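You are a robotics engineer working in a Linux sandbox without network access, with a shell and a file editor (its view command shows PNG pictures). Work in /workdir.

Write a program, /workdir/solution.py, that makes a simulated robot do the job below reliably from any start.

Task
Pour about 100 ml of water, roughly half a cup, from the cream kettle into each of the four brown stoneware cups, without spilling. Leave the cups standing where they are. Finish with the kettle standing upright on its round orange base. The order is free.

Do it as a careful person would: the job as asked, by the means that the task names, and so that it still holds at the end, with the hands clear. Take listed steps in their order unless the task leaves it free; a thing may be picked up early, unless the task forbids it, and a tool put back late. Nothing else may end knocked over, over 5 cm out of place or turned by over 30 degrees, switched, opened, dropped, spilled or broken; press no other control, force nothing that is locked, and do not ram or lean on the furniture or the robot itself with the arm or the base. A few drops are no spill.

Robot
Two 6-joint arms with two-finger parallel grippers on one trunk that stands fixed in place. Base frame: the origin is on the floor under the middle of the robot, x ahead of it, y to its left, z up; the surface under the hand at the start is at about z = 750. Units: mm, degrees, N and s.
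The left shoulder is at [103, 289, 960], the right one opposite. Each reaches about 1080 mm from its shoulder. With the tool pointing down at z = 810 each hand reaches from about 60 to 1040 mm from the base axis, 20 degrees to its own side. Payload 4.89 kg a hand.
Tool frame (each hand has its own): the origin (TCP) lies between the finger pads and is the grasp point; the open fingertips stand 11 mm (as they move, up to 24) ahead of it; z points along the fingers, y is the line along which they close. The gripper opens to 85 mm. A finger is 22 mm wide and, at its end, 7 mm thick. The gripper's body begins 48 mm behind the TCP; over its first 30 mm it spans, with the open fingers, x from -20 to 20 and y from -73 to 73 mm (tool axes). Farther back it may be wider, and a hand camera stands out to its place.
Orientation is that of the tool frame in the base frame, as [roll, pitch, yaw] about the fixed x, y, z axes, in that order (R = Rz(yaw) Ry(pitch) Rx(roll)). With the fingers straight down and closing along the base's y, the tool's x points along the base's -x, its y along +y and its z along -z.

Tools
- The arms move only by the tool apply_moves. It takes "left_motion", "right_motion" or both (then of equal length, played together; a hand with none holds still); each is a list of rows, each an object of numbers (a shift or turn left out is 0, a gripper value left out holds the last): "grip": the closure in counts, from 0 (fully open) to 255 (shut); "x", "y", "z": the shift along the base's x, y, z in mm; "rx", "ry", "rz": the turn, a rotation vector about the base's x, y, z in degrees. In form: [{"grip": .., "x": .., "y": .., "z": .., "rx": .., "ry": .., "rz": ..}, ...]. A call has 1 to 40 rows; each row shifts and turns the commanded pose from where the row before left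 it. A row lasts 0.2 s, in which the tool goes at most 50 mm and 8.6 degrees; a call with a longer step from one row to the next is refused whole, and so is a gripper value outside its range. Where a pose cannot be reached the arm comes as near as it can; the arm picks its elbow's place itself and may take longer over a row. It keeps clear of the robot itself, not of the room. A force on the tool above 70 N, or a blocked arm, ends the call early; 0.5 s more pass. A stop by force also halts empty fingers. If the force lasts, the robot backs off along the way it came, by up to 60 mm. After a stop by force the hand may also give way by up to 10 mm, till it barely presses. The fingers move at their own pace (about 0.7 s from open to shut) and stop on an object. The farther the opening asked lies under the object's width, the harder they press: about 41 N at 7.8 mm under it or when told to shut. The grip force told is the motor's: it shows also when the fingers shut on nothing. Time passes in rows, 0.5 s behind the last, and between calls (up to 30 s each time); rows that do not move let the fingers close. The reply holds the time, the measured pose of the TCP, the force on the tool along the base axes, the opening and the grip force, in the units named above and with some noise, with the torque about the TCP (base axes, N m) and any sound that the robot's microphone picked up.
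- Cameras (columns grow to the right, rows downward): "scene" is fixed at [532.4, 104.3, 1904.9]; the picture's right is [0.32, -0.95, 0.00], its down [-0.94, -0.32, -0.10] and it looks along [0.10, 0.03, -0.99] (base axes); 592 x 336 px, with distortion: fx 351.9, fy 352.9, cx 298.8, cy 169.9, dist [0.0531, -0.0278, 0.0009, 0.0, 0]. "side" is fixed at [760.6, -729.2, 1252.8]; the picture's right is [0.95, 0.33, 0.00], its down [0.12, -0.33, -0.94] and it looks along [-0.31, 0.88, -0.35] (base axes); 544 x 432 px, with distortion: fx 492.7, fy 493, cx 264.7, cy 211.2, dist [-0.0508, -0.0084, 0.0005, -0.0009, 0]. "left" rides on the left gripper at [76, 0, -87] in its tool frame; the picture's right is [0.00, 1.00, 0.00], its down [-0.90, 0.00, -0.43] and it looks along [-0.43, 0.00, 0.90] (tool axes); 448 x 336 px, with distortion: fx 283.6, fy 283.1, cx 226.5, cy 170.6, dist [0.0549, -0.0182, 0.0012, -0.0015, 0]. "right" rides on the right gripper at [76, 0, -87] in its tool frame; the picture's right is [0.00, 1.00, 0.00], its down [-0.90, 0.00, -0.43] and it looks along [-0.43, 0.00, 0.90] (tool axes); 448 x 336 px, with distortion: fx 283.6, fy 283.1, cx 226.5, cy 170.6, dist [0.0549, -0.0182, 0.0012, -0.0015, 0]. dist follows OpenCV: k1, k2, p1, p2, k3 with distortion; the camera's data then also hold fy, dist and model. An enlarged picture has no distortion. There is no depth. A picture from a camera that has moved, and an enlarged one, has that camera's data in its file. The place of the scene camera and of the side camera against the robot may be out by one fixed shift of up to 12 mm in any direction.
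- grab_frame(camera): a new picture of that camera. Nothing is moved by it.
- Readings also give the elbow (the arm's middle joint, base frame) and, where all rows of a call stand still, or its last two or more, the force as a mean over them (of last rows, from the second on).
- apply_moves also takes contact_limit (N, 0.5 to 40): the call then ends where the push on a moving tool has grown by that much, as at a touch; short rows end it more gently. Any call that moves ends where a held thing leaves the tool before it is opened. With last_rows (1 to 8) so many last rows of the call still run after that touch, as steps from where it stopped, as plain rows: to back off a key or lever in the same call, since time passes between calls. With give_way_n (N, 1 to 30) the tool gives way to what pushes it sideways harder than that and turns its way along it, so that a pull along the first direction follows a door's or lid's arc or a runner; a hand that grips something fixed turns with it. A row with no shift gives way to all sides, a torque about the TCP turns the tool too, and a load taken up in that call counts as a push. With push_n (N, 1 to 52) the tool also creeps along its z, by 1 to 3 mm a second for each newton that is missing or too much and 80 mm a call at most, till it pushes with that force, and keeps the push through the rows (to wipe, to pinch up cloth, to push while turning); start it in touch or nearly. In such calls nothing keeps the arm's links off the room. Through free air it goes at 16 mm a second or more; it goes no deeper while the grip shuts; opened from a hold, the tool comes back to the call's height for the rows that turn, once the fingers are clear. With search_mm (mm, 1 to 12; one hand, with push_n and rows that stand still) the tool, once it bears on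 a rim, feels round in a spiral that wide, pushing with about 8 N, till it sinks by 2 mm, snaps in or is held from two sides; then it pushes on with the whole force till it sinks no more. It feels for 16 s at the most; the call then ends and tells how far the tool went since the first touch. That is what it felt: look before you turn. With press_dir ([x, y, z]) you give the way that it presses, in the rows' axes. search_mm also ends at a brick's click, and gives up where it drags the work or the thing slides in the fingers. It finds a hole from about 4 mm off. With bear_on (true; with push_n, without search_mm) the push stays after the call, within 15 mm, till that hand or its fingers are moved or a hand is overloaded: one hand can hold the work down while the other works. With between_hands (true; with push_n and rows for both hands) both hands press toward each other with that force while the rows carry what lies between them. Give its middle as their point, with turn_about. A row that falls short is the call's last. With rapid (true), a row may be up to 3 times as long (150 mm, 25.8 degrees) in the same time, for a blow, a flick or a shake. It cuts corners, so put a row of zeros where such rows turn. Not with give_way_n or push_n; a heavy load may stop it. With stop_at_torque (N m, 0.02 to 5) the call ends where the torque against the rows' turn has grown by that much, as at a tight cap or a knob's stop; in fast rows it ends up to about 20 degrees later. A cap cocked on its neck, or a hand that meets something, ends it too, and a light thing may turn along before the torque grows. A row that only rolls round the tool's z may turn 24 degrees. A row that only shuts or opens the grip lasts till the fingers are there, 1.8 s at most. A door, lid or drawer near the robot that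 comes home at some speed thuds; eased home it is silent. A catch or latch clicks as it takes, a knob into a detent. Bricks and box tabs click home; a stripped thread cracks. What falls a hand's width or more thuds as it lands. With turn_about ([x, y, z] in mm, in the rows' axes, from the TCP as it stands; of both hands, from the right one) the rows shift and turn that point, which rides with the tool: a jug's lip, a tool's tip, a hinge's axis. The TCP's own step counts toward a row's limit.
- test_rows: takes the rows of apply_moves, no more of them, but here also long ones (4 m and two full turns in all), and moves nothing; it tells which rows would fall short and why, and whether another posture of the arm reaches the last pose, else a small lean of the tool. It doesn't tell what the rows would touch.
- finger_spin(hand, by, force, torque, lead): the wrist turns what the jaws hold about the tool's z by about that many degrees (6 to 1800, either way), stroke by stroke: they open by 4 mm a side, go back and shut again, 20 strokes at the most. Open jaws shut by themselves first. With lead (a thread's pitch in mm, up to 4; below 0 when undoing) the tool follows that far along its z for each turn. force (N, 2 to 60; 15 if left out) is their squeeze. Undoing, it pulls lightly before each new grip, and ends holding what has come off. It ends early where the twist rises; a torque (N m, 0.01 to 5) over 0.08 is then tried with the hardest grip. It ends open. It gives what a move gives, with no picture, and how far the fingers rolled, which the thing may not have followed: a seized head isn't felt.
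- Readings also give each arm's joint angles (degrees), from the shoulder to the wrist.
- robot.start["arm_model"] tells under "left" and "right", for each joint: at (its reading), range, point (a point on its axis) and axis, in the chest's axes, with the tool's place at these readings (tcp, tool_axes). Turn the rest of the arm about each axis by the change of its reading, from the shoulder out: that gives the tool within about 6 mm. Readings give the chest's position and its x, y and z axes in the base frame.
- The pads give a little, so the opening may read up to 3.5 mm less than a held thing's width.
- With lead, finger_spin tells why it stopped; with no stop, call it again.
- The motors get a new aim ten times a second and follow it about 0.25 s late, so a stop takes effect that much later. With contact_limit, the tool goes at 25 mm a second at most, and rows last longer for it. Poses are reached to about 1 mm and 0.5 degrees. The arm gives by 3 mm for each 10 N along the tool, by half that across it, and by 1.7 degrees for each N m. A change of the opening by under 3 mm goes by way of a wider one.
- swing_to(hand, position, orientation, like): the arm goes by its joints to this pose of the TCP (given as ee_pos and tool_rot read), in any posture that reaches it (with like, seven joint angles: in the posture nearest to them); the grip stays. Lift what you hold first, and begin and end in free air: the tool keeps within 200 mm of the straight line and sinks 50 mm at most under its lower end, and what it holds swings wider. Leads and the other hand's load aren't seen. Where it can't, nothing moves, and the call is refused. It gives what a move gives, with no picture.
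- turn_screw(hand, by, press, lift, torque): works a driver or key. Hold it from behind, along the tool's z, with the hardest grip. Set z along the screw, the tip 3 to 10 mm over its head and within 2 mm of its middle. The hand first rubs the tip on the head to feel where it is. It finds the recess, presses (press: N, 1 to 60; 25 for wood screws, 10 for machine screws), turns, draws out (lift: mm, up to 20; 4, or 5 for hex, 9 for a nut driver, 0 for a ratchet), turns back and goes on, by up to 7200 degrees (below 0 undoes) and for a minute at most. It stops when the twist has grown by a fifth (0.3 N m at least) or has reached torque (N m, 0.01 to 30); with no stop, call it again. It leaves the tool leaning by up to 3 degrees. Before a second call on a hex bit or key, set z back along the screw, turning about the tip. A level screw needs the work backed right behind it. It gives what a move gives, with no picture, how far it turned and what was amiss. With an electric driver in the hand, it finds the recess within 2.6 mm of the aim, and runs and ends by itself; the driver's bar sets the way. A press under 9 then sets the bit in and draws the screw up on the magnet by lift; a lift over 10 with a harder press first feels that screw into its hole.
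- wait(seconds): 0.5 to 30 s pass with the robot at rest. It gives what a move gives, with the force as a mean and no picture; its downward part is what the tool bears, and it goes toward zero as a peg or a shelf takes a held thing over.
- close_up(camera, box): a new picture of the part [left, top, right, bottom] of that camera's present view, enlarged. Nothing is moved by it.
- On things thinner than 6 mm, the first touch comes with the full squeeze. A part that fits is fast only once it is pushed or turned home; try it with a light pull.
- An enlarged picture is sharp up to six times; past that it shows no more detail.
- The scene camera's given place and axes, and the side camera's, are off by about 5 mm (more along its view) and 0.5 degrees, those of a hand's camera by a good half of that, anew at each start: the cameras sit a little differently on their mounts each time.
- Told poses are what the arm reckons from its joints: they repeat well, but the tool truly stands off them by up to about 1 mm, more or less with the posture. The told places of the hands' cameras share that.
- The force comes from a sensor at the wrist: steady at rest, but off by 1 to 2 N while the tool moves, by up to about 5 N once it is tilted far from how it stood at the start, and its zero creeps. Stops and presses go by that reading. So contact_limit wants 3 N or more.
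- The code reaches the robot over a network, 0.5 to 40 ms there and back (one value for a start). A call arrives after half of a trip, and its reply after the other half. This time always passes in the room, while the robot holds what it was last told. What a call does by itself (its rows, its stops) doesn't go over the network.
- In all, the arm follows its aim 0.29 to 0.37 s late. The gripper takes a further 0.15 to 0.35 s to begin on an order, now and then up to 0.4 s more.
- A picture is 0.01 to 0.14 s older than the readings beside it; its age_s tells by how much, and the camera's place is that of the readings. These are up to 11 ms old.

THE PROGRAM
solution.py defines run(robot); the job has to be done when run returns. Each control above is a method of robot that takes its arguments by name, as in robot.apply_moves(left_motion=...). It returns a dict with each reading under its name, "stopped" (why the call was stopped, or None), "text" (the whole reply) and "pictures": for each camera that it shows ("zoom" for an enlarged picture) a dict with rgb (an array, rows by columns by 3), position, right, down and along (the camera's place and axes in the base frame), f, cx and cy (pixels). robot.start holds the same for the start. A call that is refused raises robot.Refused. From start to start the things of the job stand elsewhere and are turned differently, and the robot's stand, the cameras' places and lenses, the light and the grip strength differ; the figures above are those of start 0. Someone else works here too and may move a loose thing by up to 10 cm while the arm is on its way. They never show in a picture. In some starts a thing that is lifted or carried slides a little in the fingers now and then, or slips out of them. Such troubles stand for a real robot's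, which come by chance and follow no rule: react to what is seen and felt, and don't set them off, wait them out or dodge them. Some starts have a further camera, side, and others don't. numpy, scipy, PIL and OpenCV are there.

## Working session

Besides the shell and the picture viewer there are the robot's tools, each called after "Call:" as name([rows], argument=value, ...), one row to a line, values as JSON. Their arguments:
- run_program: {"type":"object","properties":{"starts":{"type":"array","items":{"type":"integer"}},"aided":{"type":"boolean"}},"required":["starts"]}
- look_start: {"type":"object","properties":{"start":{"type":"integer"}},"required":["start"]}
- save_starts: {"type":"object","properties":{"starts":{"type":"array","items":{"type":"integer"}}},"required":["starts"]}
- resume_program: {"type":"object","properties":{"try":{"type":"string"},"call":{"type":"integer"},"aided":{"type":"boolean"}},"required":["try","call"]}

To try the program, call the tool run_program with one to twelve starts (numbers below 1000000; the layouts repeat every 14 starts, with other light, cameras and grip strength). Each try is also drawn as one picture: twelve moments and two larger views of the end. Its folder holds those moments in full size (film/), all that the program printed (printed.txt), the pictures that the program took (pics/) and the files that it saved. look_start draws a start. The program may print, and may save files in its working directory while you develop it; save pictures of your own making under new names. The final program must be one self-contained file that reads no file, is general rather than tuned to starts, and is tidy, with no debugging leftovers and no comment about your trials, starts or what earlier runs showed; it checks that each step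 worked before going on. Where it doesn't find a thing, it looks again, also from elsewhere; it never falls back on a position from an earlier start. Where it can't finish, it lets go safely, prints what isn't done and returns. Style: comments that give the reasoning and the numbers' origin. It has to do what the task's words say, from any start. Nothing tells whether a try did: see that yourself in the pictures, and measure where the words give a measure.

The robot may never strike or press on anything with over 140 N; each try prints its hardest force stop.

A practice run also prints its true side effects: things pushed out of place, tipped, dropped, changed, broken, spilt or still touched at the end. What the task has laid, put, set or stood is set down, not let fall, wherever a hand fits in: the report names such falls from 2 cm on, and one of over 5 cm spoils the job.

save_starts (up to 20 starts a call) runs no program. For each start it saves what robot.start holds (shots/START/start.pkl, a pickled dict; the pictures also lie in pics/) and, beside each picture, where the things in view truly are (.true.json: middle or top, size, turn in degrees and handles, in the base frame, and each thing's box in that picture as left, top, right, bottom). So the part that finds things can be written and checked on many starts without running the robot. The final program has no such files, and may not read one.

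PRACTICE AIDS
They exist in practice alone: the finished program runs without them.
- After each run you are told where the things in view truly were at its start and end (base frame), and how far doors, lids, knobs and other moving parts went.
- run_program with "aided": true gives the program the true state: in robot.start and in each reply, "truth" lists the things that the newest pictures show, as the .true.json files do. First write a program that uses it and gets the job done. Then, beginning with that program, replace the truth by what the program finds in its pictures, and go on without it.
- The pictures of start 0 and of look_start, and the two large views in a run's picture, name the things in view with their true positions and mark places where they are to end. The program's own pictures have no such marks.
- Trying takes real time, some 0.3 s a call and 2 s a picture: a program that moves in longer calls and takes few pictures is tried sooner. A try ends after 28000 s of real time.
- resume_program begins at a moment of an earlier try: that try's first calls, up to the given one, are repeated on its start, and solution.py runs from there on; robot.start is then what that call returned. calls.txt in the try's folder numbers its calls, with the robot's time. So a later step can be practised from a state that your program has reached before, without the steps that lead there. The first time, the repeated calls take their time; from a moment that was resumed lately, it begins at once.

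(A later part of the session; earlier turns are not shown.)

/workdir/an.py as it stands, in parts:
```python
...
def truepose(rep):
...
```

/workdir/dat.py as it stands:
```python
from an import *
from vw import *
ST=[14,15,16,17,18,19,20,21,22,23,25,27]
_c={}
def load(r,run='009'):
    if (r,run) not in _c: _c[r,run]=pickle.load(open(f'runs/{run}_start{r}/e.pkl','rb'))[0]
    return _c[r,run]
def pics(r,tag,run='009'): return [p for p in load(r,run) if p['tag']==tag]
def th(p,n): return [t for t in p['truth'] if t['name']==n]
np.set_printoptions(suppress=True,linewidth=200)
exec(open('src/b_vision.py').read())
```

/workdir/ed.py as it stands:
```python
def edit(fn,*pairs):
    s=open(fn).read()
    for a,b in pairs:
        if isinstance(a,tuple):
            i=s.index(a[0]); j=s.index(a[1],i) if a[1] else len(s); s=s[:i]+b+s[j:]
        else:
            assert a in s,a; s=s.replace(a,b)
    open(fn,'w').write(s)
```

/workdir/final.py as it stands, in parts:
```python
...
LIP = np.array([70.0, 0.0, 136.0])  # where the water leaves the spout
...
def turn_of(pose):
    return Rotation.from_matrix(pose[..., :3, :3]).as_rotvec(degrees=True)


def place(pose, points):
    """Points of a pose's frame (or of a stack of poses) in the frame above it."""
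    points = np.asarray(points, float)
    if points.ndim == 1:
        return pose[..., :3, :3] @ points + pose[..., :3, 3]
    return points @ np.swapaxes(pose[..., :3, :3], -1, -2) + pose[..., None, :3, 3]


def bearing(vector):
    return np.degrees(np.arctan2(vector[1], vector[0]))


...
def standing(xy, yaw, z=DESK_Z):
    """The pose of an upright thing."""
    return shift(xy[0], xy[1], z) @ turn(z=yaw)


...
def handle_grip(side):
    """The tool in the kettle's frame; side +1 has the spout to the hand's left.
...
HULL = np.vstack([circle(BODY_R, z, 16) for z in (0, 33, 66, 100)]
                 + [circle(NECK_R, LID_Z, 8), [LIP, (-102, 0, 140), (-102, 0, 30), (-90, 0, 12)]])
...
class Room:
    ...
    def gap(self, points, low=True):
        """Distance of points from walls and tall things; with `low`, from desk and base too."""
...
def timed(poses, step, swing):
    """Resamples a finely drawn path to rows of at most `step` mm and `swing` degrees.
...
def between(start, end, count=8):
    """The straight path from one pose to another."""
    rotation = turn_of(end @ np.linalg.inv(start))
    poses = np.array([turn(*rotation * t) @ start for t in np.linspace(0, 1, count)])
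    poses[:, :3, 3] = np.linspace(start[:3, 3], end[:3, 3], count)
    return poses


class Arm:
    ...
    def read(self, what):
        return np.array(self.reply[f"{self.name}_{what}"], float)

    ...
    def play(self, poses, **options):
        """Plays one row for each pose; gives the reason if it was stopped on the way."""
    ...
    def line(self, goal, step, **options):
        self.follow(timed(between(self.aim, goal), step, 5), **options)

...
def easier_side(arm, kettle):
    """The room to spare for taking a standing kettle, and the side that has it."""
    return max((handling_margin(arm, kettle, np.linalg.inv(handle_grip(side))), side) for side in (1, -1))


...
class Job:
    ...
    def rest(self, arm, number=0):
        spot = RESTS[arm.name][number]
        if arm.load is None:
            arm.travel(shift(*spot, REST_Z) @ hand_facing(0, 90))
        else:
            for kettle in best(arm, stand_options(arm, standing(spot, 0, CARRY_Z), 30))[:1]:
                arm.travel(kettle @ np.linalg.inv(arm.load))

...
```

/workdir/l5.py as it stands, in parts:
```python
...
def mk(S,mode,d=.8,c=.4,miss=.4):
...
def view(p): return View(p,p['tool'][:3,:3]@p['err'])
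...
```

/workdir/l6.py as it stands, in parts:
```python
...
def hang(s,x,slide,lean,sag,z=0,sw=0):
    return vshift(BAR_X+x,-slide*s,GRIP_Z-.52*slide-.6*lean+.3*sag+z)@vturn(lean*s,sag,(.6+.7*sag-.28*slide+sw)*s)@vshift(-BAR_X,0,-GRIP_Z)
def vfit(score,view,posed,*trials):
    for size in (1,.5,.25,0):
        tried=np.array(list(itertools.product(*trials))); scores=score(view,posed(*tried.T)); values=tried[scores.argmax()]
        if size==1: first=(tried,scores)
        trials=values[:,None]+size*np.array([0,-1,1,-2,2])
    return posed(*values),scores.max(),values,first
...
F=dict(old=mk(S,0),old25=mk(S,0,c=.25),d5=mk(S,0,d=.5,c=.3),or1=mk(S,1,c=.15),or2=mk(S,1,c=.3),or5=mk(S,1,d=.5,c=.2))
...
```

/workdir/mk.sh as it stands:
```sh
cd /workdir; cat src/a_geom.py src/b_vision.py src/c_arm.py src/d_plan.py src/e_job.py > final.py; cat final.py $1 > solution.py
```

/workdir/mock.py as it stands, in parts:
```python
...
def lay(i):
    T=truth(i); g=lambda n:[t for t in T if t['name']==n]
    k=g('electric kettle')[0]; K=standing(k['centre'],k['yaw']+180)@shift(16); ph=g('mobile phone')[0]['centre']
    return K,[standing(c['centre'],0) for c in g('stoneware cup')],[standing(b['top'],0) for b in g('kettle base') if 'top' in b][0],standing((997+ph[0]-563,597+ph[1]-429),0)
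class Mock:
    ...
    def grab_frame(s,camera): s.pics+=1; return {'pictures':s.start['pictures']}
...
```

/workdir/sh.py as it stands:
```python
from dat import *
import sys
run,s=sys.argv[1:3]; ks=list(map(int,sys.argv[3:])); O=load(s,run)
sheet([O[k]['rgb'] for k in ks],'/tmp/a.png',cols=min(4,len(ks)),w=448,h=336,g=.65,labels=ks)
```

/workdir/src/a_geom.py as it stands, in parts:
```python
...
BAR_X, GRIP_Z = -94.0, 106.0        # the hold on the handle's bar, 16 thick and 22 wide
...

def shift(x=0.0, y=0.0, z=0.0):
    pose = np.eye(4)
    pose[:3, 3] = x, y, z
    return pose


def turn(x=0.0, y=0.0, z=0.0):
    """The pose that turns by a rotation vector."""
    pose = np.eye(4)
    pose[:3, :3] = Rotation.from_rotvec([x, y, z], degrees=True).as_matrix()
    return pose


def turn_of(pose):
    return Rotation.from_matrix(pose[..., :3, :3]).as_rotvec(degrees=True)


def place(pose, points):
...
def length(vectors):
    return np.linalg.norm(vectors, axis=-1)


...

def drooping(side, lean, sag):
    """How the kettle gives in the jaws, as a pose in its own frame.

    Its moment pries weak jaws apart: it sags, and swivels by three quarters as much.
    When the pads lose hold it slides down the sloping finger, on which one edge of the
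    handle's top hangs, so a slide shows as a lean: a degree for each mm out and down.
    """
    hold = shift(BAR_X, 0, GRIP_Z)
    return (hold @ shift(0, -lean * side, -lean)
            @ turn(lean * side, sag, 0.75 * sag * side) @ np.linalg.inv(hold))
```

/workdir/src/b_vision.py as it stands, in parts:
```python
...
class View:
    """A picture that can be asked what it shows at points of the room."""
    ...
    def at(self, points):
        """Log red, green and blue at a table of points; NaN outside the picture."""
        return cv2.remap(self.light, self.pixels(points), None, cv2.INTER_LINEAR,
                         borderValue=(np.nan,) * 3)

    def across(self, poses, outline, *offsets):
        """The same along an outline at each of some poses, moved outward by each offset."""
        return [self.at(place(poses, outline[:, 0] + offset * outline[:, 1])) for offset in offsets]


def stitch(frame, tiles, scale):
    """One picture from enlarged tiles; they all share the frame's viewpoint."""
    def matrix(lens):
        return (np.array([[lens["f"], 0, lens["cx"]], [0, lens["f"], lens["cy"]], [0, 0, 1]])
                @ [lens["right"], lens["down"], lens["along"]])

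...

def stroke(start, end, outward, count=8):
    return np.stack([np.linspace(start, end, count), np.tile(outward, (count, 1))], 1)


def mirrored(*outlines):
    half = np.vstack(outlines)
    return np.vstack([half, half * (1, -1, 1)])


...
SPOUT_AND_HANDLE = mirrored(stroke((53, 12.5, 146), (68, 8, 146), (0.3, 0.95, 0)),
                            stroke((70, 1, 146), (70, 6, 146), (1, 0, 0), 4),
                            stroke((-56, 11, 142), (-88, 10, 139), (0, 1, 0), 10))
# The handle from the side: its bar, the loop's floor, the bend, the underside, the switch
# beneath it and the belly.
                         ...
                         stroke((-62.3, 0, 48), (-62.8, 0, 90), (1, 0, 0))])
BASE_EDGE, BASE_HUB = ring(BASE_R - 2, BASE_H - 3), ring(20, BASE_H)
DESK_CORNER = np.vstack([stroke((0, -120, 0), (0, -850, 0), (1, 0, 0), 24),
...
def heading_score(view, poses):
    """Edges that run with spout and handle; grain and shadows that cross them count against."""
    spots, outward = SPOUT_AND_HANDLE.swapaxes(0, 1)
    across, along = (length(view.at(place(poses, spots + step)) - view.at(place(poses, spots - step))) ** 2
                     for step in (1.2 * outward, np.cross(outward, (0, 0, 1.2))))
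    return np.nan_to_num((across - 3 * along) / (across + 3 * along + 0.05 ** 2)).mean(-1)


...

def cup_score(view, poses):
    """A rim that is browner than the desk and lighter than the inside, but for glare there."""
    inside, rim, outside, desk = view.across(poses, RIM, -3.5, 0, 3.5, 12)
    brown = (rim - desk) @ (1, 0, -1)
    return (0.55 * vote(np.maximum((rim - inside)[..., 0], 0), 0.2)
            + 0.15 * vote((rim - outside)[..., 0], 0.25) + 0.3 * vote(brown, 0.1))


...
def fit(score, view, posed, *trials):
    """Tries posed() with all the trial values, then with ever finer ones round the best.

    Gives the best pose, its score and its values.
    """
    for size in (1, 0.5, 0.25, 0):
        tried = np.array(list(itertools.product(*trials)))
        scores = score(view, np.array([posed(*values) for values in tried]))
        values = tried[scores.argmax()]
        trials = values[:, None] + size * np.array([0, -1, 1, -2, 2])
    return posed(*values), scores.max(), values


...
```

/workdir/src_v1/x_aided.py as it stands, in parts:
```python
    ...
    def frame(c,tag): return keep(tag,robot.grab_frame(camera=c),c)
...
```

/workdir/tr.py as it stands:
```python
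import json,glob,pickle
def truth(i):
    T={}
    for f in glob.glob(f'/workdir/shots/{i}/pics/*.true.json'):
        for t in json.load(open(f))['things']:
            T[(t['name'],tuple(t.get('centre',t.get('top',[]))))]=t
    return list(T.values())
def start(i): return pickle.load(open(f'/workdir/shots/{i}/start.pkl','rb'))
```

```bash
cd /workdir && cat > l7.py <<'E'
from l6 import *
f=F['or2']; R={}
for r,k,p,K in D:
    if p['tag']!='lean': continue
    s=p['side']; v=view(p); K0=p['tool']@np.linalg.inv(handle_grip(s)); g=1.2+1.9*(p['w']-14.8)
    P,sc,val,_=vfit(f,v,lambda *a:K0@hang(s,*a),range(-1,4),range(-5,24),range(-2,22,2),[g-1,g,g+1])
    E=np.linalg.inv(K)@P; T=np.linalg.inv(K0)@K
    R.setdefault(r,[]).append((k,-s*place(T,(-94,0,106))[1],val[1],turn_of(T)[0]*s,val[2],E[1,3]*s,E[2,3]))
for r,a in R.items():
    a=np.array(a); print(r,'foot y err mean %.1f sd %.1f'%(a[:,5].mean(),a[:,5].std()))
    print('  slide',*['%.0f/%.0f'%tuple(x[1:3]) for x in a]); print('  lean ',*['%.0f/%.0f'%tuple(x[3:5]) for x in a])
E
python3 l7.py
```

```text
24 foot y err mean 2.7 sd 2.3
  slide 3/2 3/1 2/0 2/0 2/1 3/0 2/4 2/0 2/5 2/-1 2/1 2/6 2/-1 2/-0 2/-0 2/-1 2/4 2/2
  lean  0/0 -0/0 -0/0 -0/0 -0/-0 0/-0 0/0 0/-0 -0/1 0/-0 0/-0 0/1 1/0 1/0 0/0 0/0 0/2 1/2
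26 foot y err mean -0.8 sd 2.6
  slide 1/2 1/2 3/6 6/7 6/10 5/4 10/10 10/10 10/8 12/20 12/12 3/4 4/6 7/9 7/5 9/8 9/8 11/11 0/-2 1/-0 0/0 0/2 1/-1 3/3 3/4 3/5 4/6 5/6 3/2 3/8
  lean  0/-1 0/-0 2/2 6/6 6/6 7/6 12/11 12/12 12/10 13/14 15/15 0/-1 2/2 6/7 6/6 9/9 9/9 12/12 -0/0 0/0 -0/0 0/1 0/0 3/4 3/4 3/4 5/6 5/6 -0/0 -0/0
14 foot y err mean -0.6 sd 2.9
  slide 1/3 5/4 6/10 6/6 5/4 6/10 3/6 9/5 12/18 1/6 1/0 1/2 1/5 1/0 1/-1 1/0 4/4 6/7 8/10 9/7 9/10 4/4 4/5 4/9
  lean  0/0 4/4 4/6 4/5 4/5 4/6 3/4 9/8 12/14 0/2 0/0 -0/0 0/1 0/0 0/0 0/0 4/4 7/7 9/10 8/8 8/8 -0/-1 -0/-1 -0/-1
22 foot y err mean 0.1 sd 2.5
  slide 3/2 3/0 2/0 2/-2 1/3 2/-3 1/-0 1/-2 1/2 1/-0 1/2 0/1 1/1 0/2 0/-4 0/-3 0/-1 1/0 0/-1 1/-2 1/0 1/0 1/-2 1/-1 1/3 0/-0
  lean  5/6 5/4 5/4 7/6 7/6 11/9 5/4 4/4 4/4 4/3 6/5 6/4 5/4 6/6 7/4 6/4 7/6 7/6 9/7 2/2 2/2 2/2 3/2 3/2 3/4 3/4
20 foot y err mean -0.4 sd 1.8
  slide -1/-3 -3/-4 -2/-2 -3/-3 -3/0 -3/-2 -3/-0 -3/-0 -3/-2 -3/-4 -3/3 -3/-2 -3/-2 -2/-2 -2/-4 -2/-2 -3/-2
  lean  1/1 1/2 2/2 2/2 2/3 2/3 2/4 2/4 2/3 2/3 2/4 2/2 2/3 2/2 2/2 2/3 2/3
17 foot y err mean -0.5 sd 1.9
  slide -2/-4 -1/-2 -2/-4 -2/-2 -2/-4 -1/-3 0/-2 0/-2 -0/-3 0/-2 2/3 2/3 2/1 2/1 2/4 7/8 7/6 7/4 8/8 8/12
  lean  1/0 1/0 1/0 1/1 1/0 1/0 4/2 4/2 4/2 4/2 6/5 7/6 7/6 7/6 7/6 6/6 6/6 6/5 8/8 8/9
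35 foot y err mean 0.1 sd 2.7
  slide 2/2 6/8 10/11 9/10 2/1 2/5 2/1 2/2 2/4 4/7 4/3 4/5 7/10 10/12 3/2 5/6 15/18 15/14 16/15 5/4 5/10 6/8
  lean  3/3 7/7 11/12 13/14 1/2 1/1 1/1 1/2 2/3 4/6 4/5 5/6 9/10 13/13 -1/-0 3/4 15/16 15/15 14/15 -1/-1 -0/-0 -0/-0
28 foot y err mean 0.2 sd 2.5
  slide -2/-3 -0/-4 -1/-1 -1/-4 -1/-4 -2/-4 -1/-1 -2/-1 -2/-4 -2/-2 0/1 1/-4 1/-2 1/-2 0/-2 1/-2 1/-3 1/2
  lean  6/4 6/5 5/4 6/4 6/5 8/7 7/6 7/6 8/6 9/8 3/4 2/2 2/2 3/2 3/2 3/2 3/2 3/2
34 foot y err mean -0.0 sd 2.6
  slide 2/2 3/4 7/6 7/6 7/5 10/8 10/8 9/15 1/5 1/3 1/-1 1/0 4/2 7/10 7/8 7/4 7/6 7/5 7/6 7/8 7/8 7/12 8/8
  lean  -1/-0 -1/0 4/4 4/5 5/4 8/8 8/8 8/10 -0/-0 0/-0 -0/-1 -0/-0 4/4 7/7 7/7 7/6 7/6 7/6 7/6 7/7 7/7 7/8 7/8
36 foot y err mean -0.7 sd 2.5
  slide 5/2 7/10 7/9 9/11 9/6 11/9 0/2 0/-1 -0/0 -1/-0 0/-2 -1/2 2/3 3/2 5/4 8/8 8/10 -1/-2 1/0 3/0 3/4 8/10
  lean  6/6 7/8 7/7 10/10 10/10 17/16 1/2 1/1 1/1 1/1 2/1 2/2 4/4 6/4 8/6 10/9 11/10 1/0 3/2 7/5 7/7 10/11
29 foot y err mean 3.1 sd 2.4
  slide 1/-4 1/-4 0/-4 2/-3 2/0 2/-4 1/-2 2/2 5/1 5/1 2/-2 2/-0 2/3 5/2 5/4 10/11 12/15 12/12 2/-2 2/2 3/0 5/4 5/1 7/4 1/-2 0/-0 1/-0 0/-3 0/-3 0/-2 4/6 5/-0 -1/-1 -1/-4
  lean  5/4 4/4 4/4 7/7 7/7 10/9 4/4 5/6 9/8 12/11 3/3 3/3 3/4 5/6 7/7 11/12 13/14 16/17 4/3 3/4 4/4 7/8 7/7 11/10 2/2 1/2 1/1 2/2 2/2 2/2 8/9 9/8 1/-1 2/2
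31 foot y err mean 1.4 sd 2.8
  slide 5/4 5/2 4/8 4/8 4/6 4/4 4/2 4/2 4/2 2/2 2/2 2/4 2/1 2/-1 2/2 2/4 2/6 2/5
  lean  4/7 3/4 3/4 5/6 5/6 6/7 6/6 6/7 8/8 1/2 2/2 1/2 1/2 2/2 2/2 2/2 2/3 2/3
```

```bash
cd /workdir && cat > l8.py <<'E'
from l6 import *
def test(name,f,mkl):
    R=[]
    for r,k,p,K in D:
        if p['tag']!='lean': continue
        s=p['side']; v=view(p); v.light=mkl(p['rgb'].astype(np.float32)); K0=p['tool']@np.linalg.inv(handle_grip(s)); g=1.2+1.9*(p['w']-14.8)
        T=np.linalg.inv(K0)@K; sl=round(-s*place(T,(-94,0,106))[1]); le=round(turn_of(T)[0]*s)
        P,sc,val,_=vfit(f,v,lambda *a:K0@hang(s,*a),range(-1,4),range(sl-7,sl+8),range(le-3,le+4),[g-1,g,g+1])
        E=np.linalg.inv(K)@P; R.append((E[0,3],E[1,3]*s,E[2,3],(place(E,LIP)-LIP)[1]*s,sc))
    R=np.array(R); print(name,R.mean(0).round(2),R.std(0).round(2),abs(R).max(0).round(1),flush=True)
np.set_printoptions(precision=2)
G=lambda a,s:cv2.GaussianBlur(a,(0,0),s)
test('log',F['or2'],lambda a:np.log(G(a,.8)+6))
test('logfirst',F['or2'],lambda a:G(np.log(a+6),.8))
test('log40',mk(S,1,c=.2),lambda a:np.log(G(a,.8)+40))
test('lin',mk(S,1,c=.2),lambda a:G(a,.8)/100)
test('lin.5',mk(S,1,c=.5),lambda a:G(a,.8)/100)
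test('lin0',mk(S,0,c=.5),lambda a:G(a,.8)/100)
test('gam',mk(S,1,c=.3),lambda a:G((a/130)**2.2,.8))
E
python3 l8.py
```

```text
log [-0.34  0.42 -0.22  0.81  0.81] [1.12 2.94 1.65 4.47 0.04] [ 3.6  7.4  4.  13.   0.9]
logfirst [-0.3   0.23 -0.2   0.64  0.81] [1.12 2.92 1.67 4.49 0.04] [ 3.8  7.4  4.4 13.   0.9]
log40 [-0.33  0.39 -0.26  0.7   0.77] [1.14 2.92 1.68 4.56 0.05] [ 3.7  7.4  4.8 13.5  0.9]
lin [-0.32  0.44 -0.2   0.77  0.72] [1.12 2.8  1.63 4.32 0.07] [ 3.4  8.3  4.8 13.7  0.9]
lin.5 [-0.34  1.06  0.01  1.82  0.51] [1.15 2.79 1.5  4.17 0.09] [ 4.4  8.9  4.5 15.2  0.8]
lin0 [-0.3   1.13  0.07  1.9   0.57] [1.13 2.72 1.41 4.16 0.1 ] [ 3.6  9.2  4.8 15.7  0.9]
gam [-0.39  1.03 -0.08  1.99  0.45] [1.22 3.26 1.47 4.39 0.12] [ 6.4 21.9  3.4 16.   0.8]
```

```bash
cd /workdir && mkdir -p bak && cp -r src bak/src_011 && cat > e1.py <<'E'
from ed import edit
edit('src/a_geom.py',
(('def shift(','def turn_of'),'''def shift(x=0.0, y=0.0, z=0.0):
    """The pose that shifts by a vector; of lists of values, a stack of poses."""
    vector = np.transpose(np.broadcast_arrays(x, y, z))
    pose = np.tile(np.eye(4), (*vector.shape[:-1], 1, 1))
    pose[..., :3, 3] = vector
    return pose


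def turn(x=0.0, y=0.0, z=0.0):
    """The same for a turn by a rotation vector."""
    pose = shift(x, y, z)
    pose[..., :3, :3] = Rotation.from_rotvec(pose[..., :3, 3], degrees=True).as_matrix()
    pose[..., :3, 3] = 0
    return pose


'''),
(('def drooping(',None),'''def drooping(side, slide, lean, sag):
    """How the kettle gives in the jaws, as a pose in its own frame.

    When the pads lose hold it slides down the sloping finger, and it leans as one edge
    of the handle's top hangs on that.  Its moment also pries weak jaws apart, so that it
    sags.  Drop and swivel follow from these three; the factors were fitted to pictures.
    """
    drop, swivel = 0.52 * slide + 0.6 * lean - 0.3 * sag, 0.6 + 0.7 * sag - 0.28 * slide
    return (shift(BAR_X, -slide * side, GRIP_Z - drop) @ turn(lean * side, sag, swivel * side)
            @ shift(-BAR_X, 0, -GRIP_Z))


'''))
edit('src/b_vision.py',
('''offset * outline[:, 1])) for offset in offsets]
''','''offset * outline[:, 1])) for offset in offsets]

    def changes(self, poses, outline, step):
        """How much the picture changes across an outline of strokes, and how much along it."""
        spots, *ways = outline.swapaxes(0, 1)
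        return [length(self.at(place(poses, spots + step * way))
                       - self.at(place(poses, spots - step * way))) for way in ways]
'''),
(('def stroke(','def mirrored'),'''def stroke(start, end, outward, count=8):
    """A straight outline; its points also have the direction in which it runs."""
    along = np.subtract(end, start) / length(np.subtract(end, start))
    return np.stack(np.broadcast_arrays(np.linspace(start, end, count), outward, along), 1)


'''),
(('# The handle from the side','BASE_EDGE,'),'''# The handle's end of the kettle, as the hand's camera sees it from the side y > 0.
HANDLE_SIDE = np.vstack([
    stroke((-100.5, 2, 129.5), (-95, 4, 137.5), (0.8, 0, -0.6)),    # upper bend
    stroke((-101.8, 0, 46), (-102.1, 0, 80), (1, 0, 0)),            # bar, outside
    stroke((-86.4, 0, 49), (-86.7, 0, 80), (1, 0, 0)),              # bar, inside
    stroke((-99, 3, 35.4), (-91.7, 5, 28.4), (0.7, 0, 0.7)),        # lower bend
    stroke((-81, -6, 40.3), (-65, -6, 40.3), (0, 0, 1)),            # the loop's floor
    stroke((-82, 6, 25.3), (-62, 6, 25.3), (0, 0, 1)),              # its underside
    stroke((-90, 6, 9.7), (-66, 6, 9.7), (0, 0, 1), 6),             # switch, underside
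    stroke((-94.7, 0, 8), (-94.7, 0, 16), (1, 0, 0), 4),            # switch, end
    stroke((-60, 0, 101), (-55.5, 0, 109), (0.87, 0, -0.5)),        # shoulder
    stroke((-62, 0, 48), (-62.2, 0, 92), (1, 0, 0), 10),            # belly
    stroke((-59.4, 14, 25.8), (-53, 30, 25.4), (0, 0, 1.4))])       # the band round the foot
'''),
(('    spots, outward = SPOUT_AND','def cup_score'),'''    across, along = np.square(view.changes(poses, SPOUT_AND_HANDLE, 1.2))
    return np.nan_to_num((across - 3 * along) / (across + 3 * along + 0.05 ** 2)).mean(-1)


def handle_score(view, poses):
    """Edges that run with the handle; what is out of view counts like a chance edge."""
    side = np.sign(place(np.linalg.inv(poses[0]), view.eye)[1])
    across, along = view.changes(poses, HANDLE_SIDE * (1, side, 1), 0.8)
    return np.nan_to_num(across / np.sqrt(across ** 2 + 8 * along ** 2 + 0.3 ** 2), nan=0.4).mean(-1)


'''),
('''        scores = score(view, np.array([posed(*values) for values in tried]))''','''        scores = score(view, posed(*tried.T))'''),
)
E
python3 e1.py && sh mk.sh && cat > l9.py <<'E'
import pickle,time,sys,warnings; from final import *
np.set_printoptions(precision=2,suppress=True,linewidth=200)
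D=pickle.load(open('ld.pkl','rb')); view=lambda p:View(p,p['tool'][:3,:3]@p['err'])
rng=np.random.default_rng(0); R=[];N=[];N2=[]
for r,k,p,K in D:
    if p['tag']!='take': continue
    v=view(p); K0=K@shift(*rng.normal(0,2,2))@turn(z=rng.normal(0,1.5))
    P,sc,val=fit(handle_score,v,lambda x,yaw:K0@turn(z=yaw)@shift(x),range(-4,5),range(-5,6))
    E=np.linalg.inv(K)@P; E0=np.linalg.inv(K)@K0; h=(-94,0,106); R.append((*(place(E,h)-h)[:2],turn_of(E)[2],*(place(E0,h)-h)[:2],turn_of(E0)[2],sc))
    n=[]
    for d in (10,15,25,50):
        for a in range(0,360,90):
            K0=K@shift(d*np.cos(np.radians(a)),d*np.sin(np.radians(a))); n.append(fit(handle_score,v,lambda x,yaw:K0@turn(z=yaw)@shift(x),range(-4,5),range(-5,6))[1])
    N.append(n)
    s=np.sign((np.linalg.inv(K)@p['tool'])[1,3]); K0=p['tool']@np.linalg.inv(handle_grip(s)); v.light=v.light[:,::-1].copy(); t=time.time()
    N2.append(fit(handle_score,v,lambda x,*a:K0@shift(x)@drooping(s,*a),range(-1,4),range(-5,24),range(-2,22,2),[0,1,2])[1]); t=time.time()-t
R=np.array(R); print(len(R),R.mean(0),R.std(0),abs(R).max(0),np.sort(R[:,-1])[:5]); print(np.mean(N,0).reshape(4,4),np.max(N,0).reshape(4,4),sep='\n'); print(np.sort(N2)[[0,-3,-2,-1]],t)
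E
python3 l9.py
```

```text
40 [-0.1   0.05  0.   -0.3  -0.84  0.56  0.77] [1.07 2.13 1.82 2.22 2.75 1.25 0.05] [2.32 5.1  3.7  4.6  6.62 2.94 0.86] [0.65 0.69 0.71 0.71 0.71]
[[0.53 0.69 0.44 0.72]
 [0.34 0.57 0.36 0.58]
 [0.23 0.46 0.3  0.51]
 [0.19 0.39 0.18 0.39]]
[[0.76 0.84 0.75 0.81]
 [0.42 0.71 0.43 0.76]
 [0.27 0.54 0.36 0.65]
 [0.3  0.5  0.3  0.45]]
[0.27 0.44 0.46 0.48] 0.16303753852844238
```

```bash
cd /workdir && sed -i 's/lambda x,yaw:K0@turn(z=yaw)@shift(x),range(-4,5),range(-5,6)/lambda x,y:K0@shift(x,y),range(-8,9),range(-16,17)/g' l9.py && python3 l9.py; python3 sh.py 012 28 45 46 47 48; python3 - <<'E'
import pickle,numpy as np
from final import *
import mock
OUT,LOG,EV=pickle.load(open('/workdir/runs/011_start38/e.pkl','rb'))
for e in EV[:24]: print(e[1],e[2],e[3][0][:3,3].round(1),round(bearing(e[3][0][:,0]),1),round(e[3][1],2))
K,c,b,co=mock.lay(10); print(K[:3,3],bearing(K[:,0]),co[:3,3],[x[:2,3] for x in c],b[:3,3])
E
```

```text
40 [ 0.01 -0.24  0.56 -0.3  -0.84  0.56  0.78] [1.05 2.06 1.25 2.22 2.75 1.25 0.05] [2.05 5.1  2.94 4.6  6.62 2.94 0.86] [0.7  0.7  0.71 0.72 0.72]
[[0.76 0.78 0.7  0.78]
 [0.46 0.78 0.38 0.78]
 [0.3  0.58 0.32 0.57]
 [0.25 0.44 0.23 0.45]]
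[[0.86 0.86 0.86 0.86]
 [0.63 0.86 0.52 0.86]
 [0.37 0.73 0.42 0.66]
 [0.32 0.52 0.38 0.51]]
[0.27 0.44 0.46 0.48] 0.1482996940612793
corner_score 7 [993. 598. 750.] 0.0 0.95
base_score 7 [805.5 505.2 750. ] -0.2 0.93
lid_score 7 [ 879.5 -179.5  750. ] 3.5 0.93
heading_score 7 [ 871.2 -166.8  750. ] -148.3 0.92
cup_score 7 [579.8  92.2 750. ] -3.2 0.78
cup_score 7 [718.5 335.2 750. ] 1.2 0.76
cup_score 7 [820.2 198.8 750. ] 3.0 0.76
cup_score 7 [461.5 260.2 750. ] 0.0 0.74
fingers_score 8 [ 358.5  330.1 1086.2] -180.0 0.74
cup_score 8 [804.2 208.  750. ] 3.0 0.18
cup_score 8 [716.2 334.5 750. ] 0.3 0.63
cup_score 8 [578.   93.8 750. ] -1.3 0.31
cup_score 8 [463.8 261.  750. ] -3.5 0.69
fingers_score 9 [ 331.  -480.3 1089.3] -180.0 0.77
cup_score 9 [800.5 158.  750. ] 3.0 0.0
cup_score 9 [698.8 294.5 750. ] 1.2 0.0
cup_score 9 [560.   51.5 750. ] -3.2 0.0
cup_score 9 [441.8 219.5 750. ] 0.0 0.0
lid_score 10 [ 874.5 -168.2  750. ] -148.5 0.7
heading_score 10 [ 874.5 -168.2  750. ] -151.2 0.63
corner_score 18 [993. 598. 750.] 0.0 0.95
base_score 18 [805.5 505.2 750. ] -1.8 0.93
lid_score 18 [ 871.2 -166.8  750. ] 3.5 0.94
heading_score 18 [ 871.2 -166.8  750. ] -148.3 0.92
[ 875.43123046 -169.47870823  750.        ] -148.0 [997. 597. 750.] [array([825., 197.]), array([724., 334.]), array([584.,  92.]), array([467., 260.])] [812. 505. 750.]
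```

View /tmp/a.png

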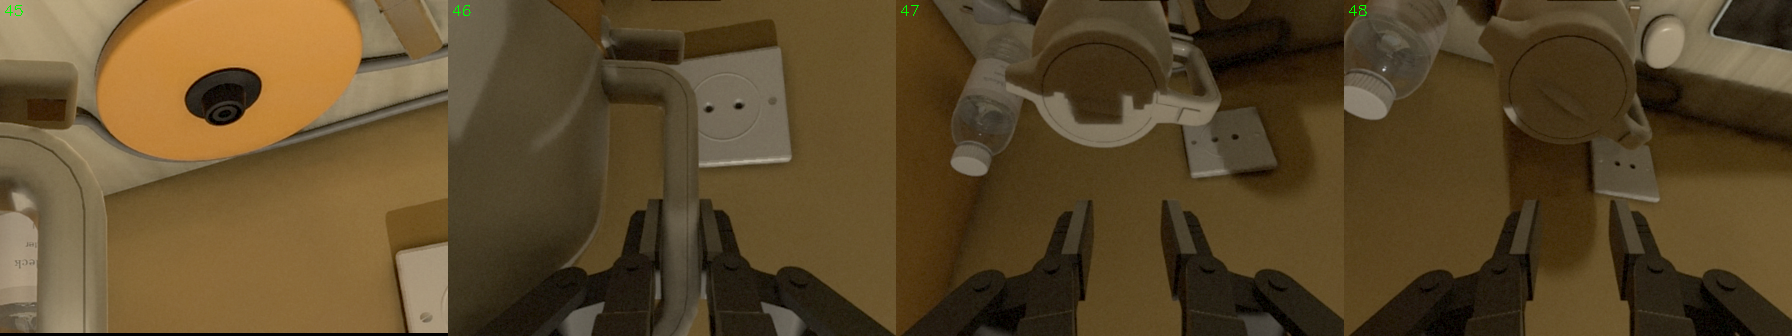

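```bash
cd /workdir && cat > b1.py <<'E'
import mock,numpy as np
from final import *
for i in range(14):
    m=mock.Mock(i); j=Job(m); j.room.cups=m.cups; j.room.base=m.base; j.room.corner=m.corner; j.room.kettle=m.K
    j.rest(j.right); j.rest(j.left)
    print(i,m.K[:2,3].round(),'handle %.0f'%bearing(-m.K[:,0]),'wall',m.corner[:2,3],'L %.0f %d'%easier_side(j.left,m.K),'R %.0f %d'%easier_side(j.right,m.K),[tuple(c[:2,3].astype(int).tolist()) for c in m.cups],m.base[:2,3])
E
python3 b1.py
```

```text
0 [ 550. -191.] handle 10 wall [997. 597.] L 60 -1 R 78 1 [(715, 204), (816, 315), (590, 323), (601, 118)] [812. 505.]
1 [ 516. -106.] handle -77 wall [1047.  597.] L 44 1 R 44 1 [(717, 133), (892, 122), (811, 355), (525, 175)] [947. 296.]
2 [ 644. -113.] handle 1 wall [997. 597.] L 18 -1 R 76 1 [(959, 114), (793, 15), (700, 192), (625, 78)] [812. 505.]
3 [574.  16.] handle -23 wall [997. 647.] L 78 -1 R 78 1 [(884, 352), (911, -11), (652, 258), (478, 262)] [812. 555.]
4 [488. -44.] handle 33 wall [997. 597.] L 60 -1 R 78 1 [(784, 222), (943, 257), (502, 263), (610, 222)] [812. 505.]
5 [719. -98.] handle 44 wall [1047.  597.] L 12 -1 R 12 -1 [(791, 155), (966, 98), (527, 110), (671, 84)] [834. 367.]
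6 [641. -28.] handle 13 wall [1047.  597.] L 60 -1 R 78 1 [(973, 362), (850, 162), (631, 218), (520, 144)] [862. 505.]
7 [573. -74.] handle 170 wall [997. 597.] L 64 -1 R 78 -1 [(759, 304), (625, 266), (653, 109), (453, 160)] [812. 505.]
8 [692. -96.] handle 147 wall [997. 597.] L 44 -1 R 44 -1 [(691, 125), (935, 50), (544, 271), (497, -25)] [812. 505.]
9 [ 738. -140.] handle 156 wall [997. 597.] L 12 1 R 70 -1 [(749, 146), (702, 25), (550, 274), (560, 158)] [812. 505.]
10 [ 875. -169.] handle 32 wall [997. 597.] L 2 -1 R -16 -1 [(825, 197), (724, 334), (584, 92), (467, 260)] [812. 505.]
11 [ 533. -218.] handle -2 wall [997. 597.] L 70 -1 R 78 1 [(753, 251), (801, -84), (459, 257), (581, 109)] [812. 505.]
12 [ 877. -117.] handle 146 wall [1047.  647.] L -16 -1 R 78 -1 [(977, 143), (832, 132), (727, 211), (499, 88)] [862. 555.]
13 [771. -16.] handle -177 wall [997. 597.] L 76 1 R 74 -1 [(939, 123), (794, 158), (469, 148), (524, -88)] [812. 505.]
```

View /workdir/runs/010_start24/film.png

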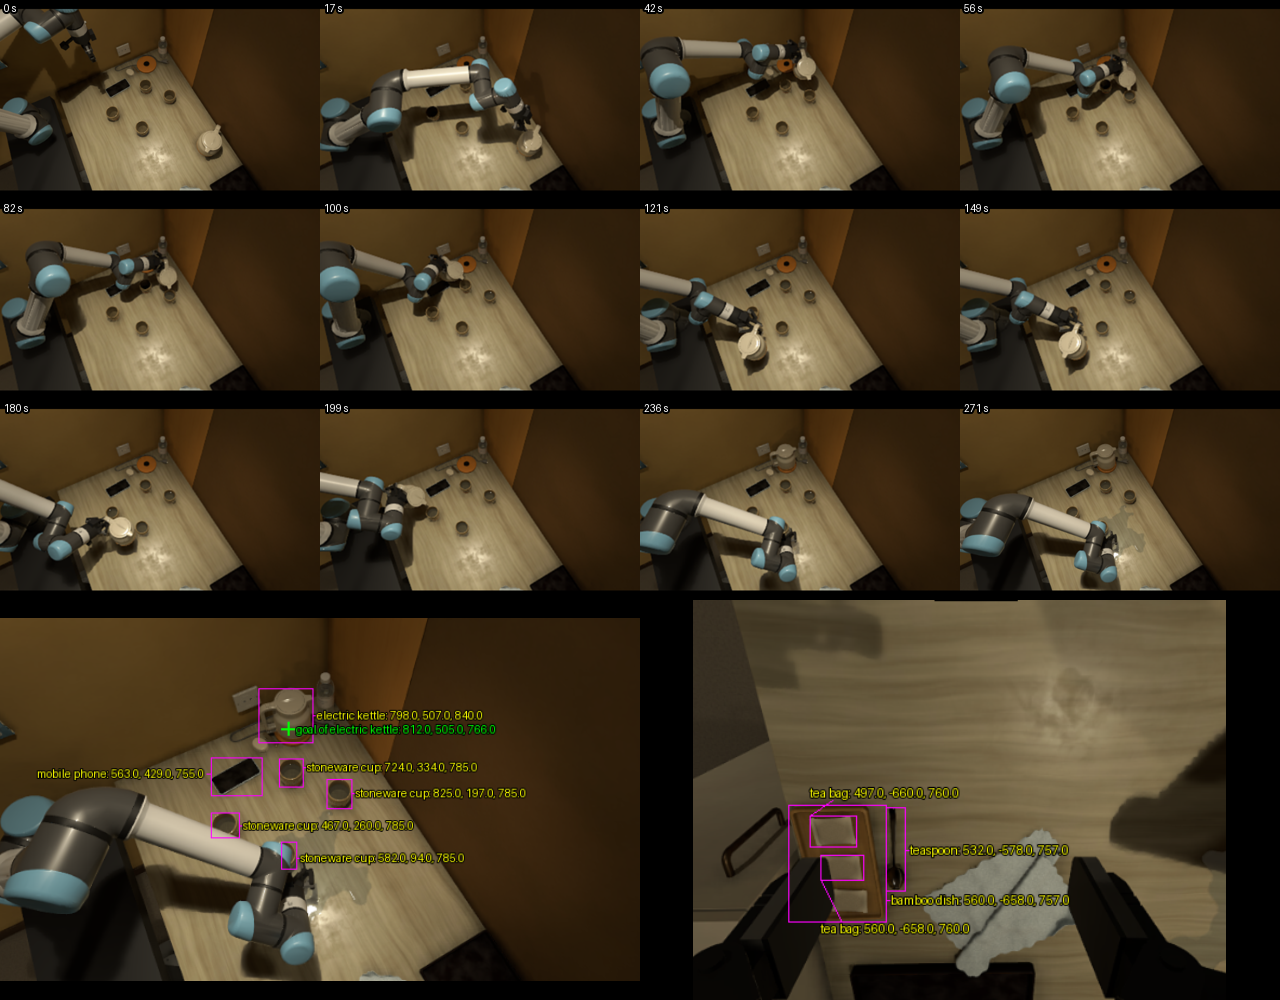

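```bash
cd /workdir && cat > b2.py <<'E'
import mock,numpy as np
from final import *
rng=np.random.default_rng(0); B=[]
for i in range(14):
    m=mock.Mock(i); j=Job(m); j.room.cups=m.cups; j.room.base=m.base; j.room.corner=m.corner; j.room.kettle=m.K
    j.rest(j.right); j.rest(j.left); out=[]
    for mode in (0,1):
        n=b=0
        while n<100:
            a=rng.uniform(0,7); K=shift(*rng.uniform(30,100)*np.array([np.cos(a),np.sin(a)]))@m.K@turn(z=rng.uniform(-20,20)) if mode else standing((rng.uniform(480,890),rng.uniform(-220,20)),rng.uniform(0,360))
            j.room.kettle=None
            if j.room.gap(place(K,HULL),False).min()<(5 if mode else 25): continue
            j.room.kettle=K; n+=1; g=max(easier_side(j.left,K)[0],easier_side(j.right,K)[0])
            if g<-6: b+=1; B.append((i,mode,*K[:2,3].round(),round(bearing(-K[:,0])),round(g)))
        out.append(b)
    print(i,out)
print([tuple(map(int,b)) for b in B[::4]])
E
python3 b2.py
```

```text
0 [0, 0]
1 [0, 0]
2 [0, 0]
3 [0, 0]
4 [2, 0]
5 [1, 0]
6 [2, 0]
7 [2, 0]
8 [1, 0]
9 [0, 0]
10 [0, 24]
11 [0, 0]
12 [0, 0]
13 [2, 0]
[(4, 0, 826, -129, 4, -11), (6, 0, 887, -220, 0, -23), (10, 1, 884, -238, 16, -50), (10, 1, 869, -117, 13, -22), (10, 1, 882, -260, 14, -45), (10, 1, 911, -159, 46, -12), (10, 1, 913, -128, 45, -16), (10, 1, 919, -152, 46, -21), (13, 0, 853, -204, 11, -43)]
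```

```bash
cd /workdir && grep -n "def truepose" -A22 an.py; cat > src/x_seat.py <<'E'

def truepose_(rep):
    k=[t for t in rep['truth'] if t['name']=='electric kettle'][0]
    return k
def run(robot):
    print([k for k in robot.start]); rep=robot.grab_frame(camera='left'); print(rep['truth'])
E
sh mk.sh src/x_seat.py
```

```text
3:def truepose(rep):
4-    T={t['name']:t for t in rep['truth']}
5-    if 'electric kettle' not in T: return None
6-    pts=[];dirs=[];k=T['electric kettle']
7-    pts+=[((-15.7,0,73.6),k['centre']),((-94.3,0,88),k['handles'][0])]
8-    if 'kettle lid' in T: l=T['kettle lid']; pts+=[((0,0,146),l['centre']),((-60.5,0,148),l['pivot'])]; dirs+=[((0,-1,0),l['axis'])]
9-    if 'kettle lid button' in T: l=T['kettle lid button']; pts+=[((-72,0,148),l['centre'])]; dirs+=[((0,0,-1),l['axis'])]
10-    if 'kettle switch' in T: l=T['kettle switch']; pts+=[((-78,0,15),l['centre']),((-54,0,15),l['pivot']),((-89,0,19),l['handles'][0])]; dirs+=[((0,-1,0),l['axis'])]
11-    K0=standing(k['centre'],k['yaw']+180,k['centre'][2]-73)
12-    f=lambda x:shift(*x[:3])@K0@turn(*x[3:])
13-    def res(x):
14-        K=f(x); return np.concatenate([place(K,a)-b for a,b in pts]+[100*(K[:3,:3]@a-b) for a,b in dirs]+[[1.5*(np.degrees(np.arccos(min(1,K[2,2])))-k['tilt'])]])
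15-    return f(least_squares(res,[0,0,0,0.1,k['tilt'],0]).x),len(pts)
16-def toolpose(rep,h='left'):
17-    P=shift(*rep[h+'_ee_pos']); P[:3,:3]=Rotation.from_euler('xyz',rep[h+'_tool_rot'],degrees=True).as_matrix(); return P
18-if __name__=='__main__':
19-  for r,s in ((1,1),(3,-1)):
20-    for p in pickle.load(open(f'runs/007_start{r}/e.pkl','rb')):
21-        if p['tag'][:2] in('c_','b_','gr','li') and p['tag'] not in('c_0','b_lookz') or 'pour' in p['tag']:
22-            t=truepose(p['rep'])
23-            if t is None: continue
24-            D=np.linalg.inv(toolpose(p['rep'])@np.linalg.inv(handle_grip(s)))@t[0]
25-            print(r,p['tag'],p['rep']['time_s'],t[1],(place(D,(-94,0,106))-(-94,0,106)).round(1),turn_of(D).round(1),p['rep']['left_grip_width'])
```

Call:
resume_program(try="012_start28", call=112, aided=true)

```text
start 28: the program ran to its end; ended at 220 s after 1 calls; force stops 0; side effects: kettle is still touched; picture: runs/013_start28/film.png
truly, at the start (base frame, mm): electric kettle middle [566.0, -188.0, 824.0], turned 10.0 degrees; stoneware cup middle [715.0, 204.0, 785.0], turned -91.0 degrees; stoneware cup middle [816.0, 315.0, 785.0], turned -66.0 degrees; stoneware cup middle [590.0, 323.0, 785.0], turned -14.0 degrees; stoneware cup middle [601.0, 118.0, 785.0], turned 138.0 degrees; kettle base top [812.0, 505.0, 766.0], turned -90.0 degrees; kettle lid middle [550.0, -191.0, 896.0], turned to 0.0 degrees (shut 0.0, open 80.0); kettle lid button middle [621.0, -178.0, 898.0], slid to -0.0 (shut 0.0, open 3.0); mobile phone middle [563.0, 429.0, 755.0], turned -84.0 degrees; kettle switch middle [627.0, -177.0, 765.0], turned to -0.0 degrees (shut 0.0, open 14.0); earbud case lid middle [682.0, 496.0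, 770.0], turned to -0.0 degrees (shut 0.0, open 100.0); earbud case middle [682.0, 496.0, 757.0], turned -66.0 degrees; lipstick middle [725.0, 503.0, 755.0], turned -74.0 degrees; kettle cord middle [744.0, 565.0, 753.0]; desk light switch rocker middle [80.0, 584.0, 1143.0], turned to 7.0 degrees (shut -7.0, open 7.0)
truly, at the end (base frame, mm): electric kettle middle [795.0, 500.0, 942.0], turned 166.0 degrees; stoneware cup middle [715.0, 204.0, 785.0], turned -91.0 degrees; stoneware cup middle [816.0, 315.0, 785.0], turned -66.0 degrees; stoneware cup middle [590.0, 323.0, 785.0], turned -14.0 degrees; stoneware cup middle [601.0, 118.0, 785.0], turned 138.0 degrees; kettle base top [812.0, 505.0, 766.0], turned -90.0 degrees; kettle lid button middle [744.0, 514.0, 1018.0], slid to -0.0 (shut 0.0, open 3.0); kettle switch middle [732.0, 514.0, 886.0], turned to 0.0 degrees (shut 0.0, open 14.0); kettle lid middle [814.0, 497.0, 1014.0], turned to 0.0 degrees (shut 0.0, open 80.0); earbud case lid middle [682.0, 496.0, 770.0], turned to -0.0 degrees (shut 0.0, open 100.0); lipstick middle [725.0, 503.0, 755.0], turned -74.0 degrees; earbud case middle [682.0, 496.0, 757.0], turned -66.0 degrees; kettle cord middle [744.0, 565.0, 753.0]; bottle cap middle [950.0, 523.0, 924.0], turned -52.0 degrees; kettle base middle [812.0, 505.0, 764.0], turned -90.0 degrees; water bottle middle [950.0, 523.0, 839.0], turned -52.0 degrees
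truly, parts that move: kettle lid turns from 0 (shut) to 80 (open) degrees: 0 at the start, 0 to 0 on the way, 0 at the end; kettle lid button slides from 0 (shut) to 3 (open) mm: -0 at the start, -0 to -0 on the way, -0 at the end; kettle switch turns from 0 (shut) to 14 (open) degrees: -0 at the start, -0 to -0 on the way, 0 at the end; earbud case lid turns from 0 (shut) to 100 (open) degrees: -0 at the start, -0 to -0 on the way, -0 at the end; desk light switch rocker turns from -7 (shut) to 7 (open) degrees: 7 at the start, 7 to 7 on the way, 7 at the end
: [172.0, 124.0, 147.0], 'yaw': 166.0, 'tilt': 2, 'foot_top_z': [864.0, 1020.0], 'handles': [[719.0, 519.0, 959.0]]}, {'name': 'stoneware cup', 'centre': [715.0, 204.0, 785.0], 'size': [75.0, 77.0, 71.0], 'yaw': -91.0, 'tilt': 0, 'foot_top_z': [750.0, 821.0]}, {'name': 'stoneware cup', 'centre': [816.0, 315.0, 785.0], 'size': [75.0, 77.0, 71.0], 'yaw': -66.0, 'tilt': 0, 'foot_top_z': [750.0, 821.0]}, {'name': 'stoneware cup', 'centre': [590.0, 323.0, 785.0], 'size': [75.0, 77.0, 71.0], 'yaw': -14.0, 'tilt': 0, 'foot_top_z': [750.0, 821.0]}, {'name': 'stoneware cup', 'centre': [601.0, 118.0, 785.0], 'size': [75.0, 77.0, 71.0], 'yaw': 138.0, 'tilt': 0, 'foot_top_z': [750.0, 821.0]}, {'name': 'kettle base', 'top': [812.0, 505.0, 766.0], 'size': [124.0, 124.0], 'yaw': -90.0}, {'name': 'kettle lid button', 'centre': [744.0, 514.0, 1018.0], 'handles': [[744.0, 514.0, 1021.0]], 'moves': 'slides', 'axis': [-0.04, -0.01, -1.0], 'now': -0.0, 'shut_open': [0.0, 3.0]}, {'name': 'kettle switch', 'centre': [732.0, 514.0, 886.0], 'handles': [[721.0, 517.0, 890.0]], 'moves': 'turns', 'axis': [-0.23, -0.97, 0.02], 'pivot': [756.0, 509.0, 885.0], 'now': 0.0, 'shut_open': [0.0, 14.0]}, {'name': 'kettle lid', 'centre': [814.0, 497.0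, 1014.0], 'handles': [[821.0, 502.0, 1018.0]], 'moves': 'turns', 'axis': [-0.23, -0.97, 0.02], 'pivot': [755.0, 511.0, 1018.0], 'now': 0.0, 'shut_open': [0.0, 80.0]}, {'name': 'earbud case lid', 'centre': [682.0, 496.0, 770.0], 'handles': [[661.0, 487.0, 768.0]], 'moves': 'turns', 'axis': [-0.41, 0.91, 0.0], 'pivot': [704.0, 506.0, 764.0], 'now': -0.0, 'shut_open': [0.0, 100.0]}, {'name': 'lipstick', 'centre': [725.0, 503.0, 755.0], 'size': [74.0, 15.0, 11.0], 'yaw': -74.0, 'tilt': 0, 'foot_top_z': [750.0, 761.0]}, {'name': 'earbud case', 'centre': [682.0, 496.0, 757.0], 'size': [62.0, 46.0, 14.0], 'yaw': -66.0, 'tilt': 0, 'foot_top_z': [750.0, 764.0]}, {'name': 'kettle cord', 'centre': [744.0, 565.0, 753.0], 'corners': [[879.0, 553.0, 753.0], [612.0, 586.0, 753.0], [606.0, 561.0, 753.0], [904.0, 483.0, 762.0]], 'top_z': 762.0}, {'name': 'bottle cap', 'centre': [950.0, 523.0, 924.0], 'size': [31.0, 31.0, 14.0], 'yaw': -52.0, 'tilt': 0, 'foot_top_z': [917.0, 931.0]}, {'name': 'kettle base', 'centre': [812.0, 505.0, 764.0], 'size': [138.0, 138.0, 29.0], 'yaw': -90.0, 'tilt': 0, 'foot_top_z': [750.0, 779.0]}, {'name': 'water bottle', 'centre': [950.0, 523.0, 839.0], 'size': [58.0, 58.0, 178.0], 'yaw': -52.0, 'tilt': 0, 'foot_top_z': [750.0, 928.0]}]
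```

```bash
cd /workdir && head -c 600 runs/013_start28/printed.txt; (echo; sed -n 3,15p an.py; cat <<'E'
def run(robot):
    np.set_printoptions(precision=1,suppress=True)
    robot.start['pictures']={}
    j=Job(robot); a=j.left; B=np.array([812,505,766.])
    def K(): return truepose(robot.grab_frame(camera='left'))[0]
    K0=K(); goal=standing(B,bearing(K0[:,0]),766); 
    def show(tag):
        k=truepose(a.reply)[0]; E=np.linalg.inv(goal)@k; L=np.linalg.inv(a.pose()@np.linalg.inv(handle_grip(-1)))@k
        print(' ',tag,'t %.0f'%a.reply['time_s'],'foot',E[:3,3],'rot',turn_of(E)[:2],'model',(np.linalg.inv(goal)@a.pose()@load)[:3,3],'F',a.read('wrist_force'),'lean',turn_of(L)[:2],a.read('grip_width'),(a.reply['stopped'] or '')[:150])
    for off,mode in [((0,0),'s'),((0,-9),'s'),((0,9),'s'),((9,0),'s'),((0,-9),'w'),((0,9),'w'),((9,0),'w'),((-9,0),'w')]:
        load=np.linalg.inv(a.pose())@K(); G=np.linalg.inv(load); k=goal@shift(*off); print(off,mode)
        a.line(shift(z=30)@k@G,10)
        a.play(timed(between(a.aim,shift(z=-18)@k@G),4,5),contact_limit=6); show('touch')
        if mode=='s': a.play([a.aim]*2,push_n=10,press_dir=[0,0,-1],search_mm=10)
        else:
            t=np.linspace(0,1,30); r=9*np.sin(np.pi*t)**.5
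            a.play([shift(x,y)@a.aim for x,y in zip(r*np.cos(4*np.pi*t),r*np.sin(4*np.pi*t))],push_n=5,press_dir=[0,0,-1])
        show(mode); print('   ',a.reply['text'][:0]); a.aim=a.pose()
        a.line(shift(z=30)@a.aim,10)
E
) > src/x_seat.py; sh mk.sh src/x_seat.py
```

```text
['stopped', 'text', 'time_s', 'left_ee_pos', 'left_tool_rot', 'left_wrist_force', 'left_torque', 'left_grip_width', 'left_grip_force', 'left_joint angles', 'left_elbow', 'right_ee_pos', 'right_tool_rot', 'right_wrist_force', 'right_torque', 'right_grip_width', 'right_grip_force', 'right_joint angles', 'right_elbow', "left joints allow a turn about the tool's z of", 'chest position', 'chest axes', 'truth', 'pictures', 'arm_model']
[{'name': 'electric kettle', 'centre': [795.0, 500.0, 942.0], 'size': [172.0, 124.0, 147.0], 'yaw': 166.0, 'tilt': 2, 'foot_top_z': [864.0, 1020.0], 'handles': [[719.
```

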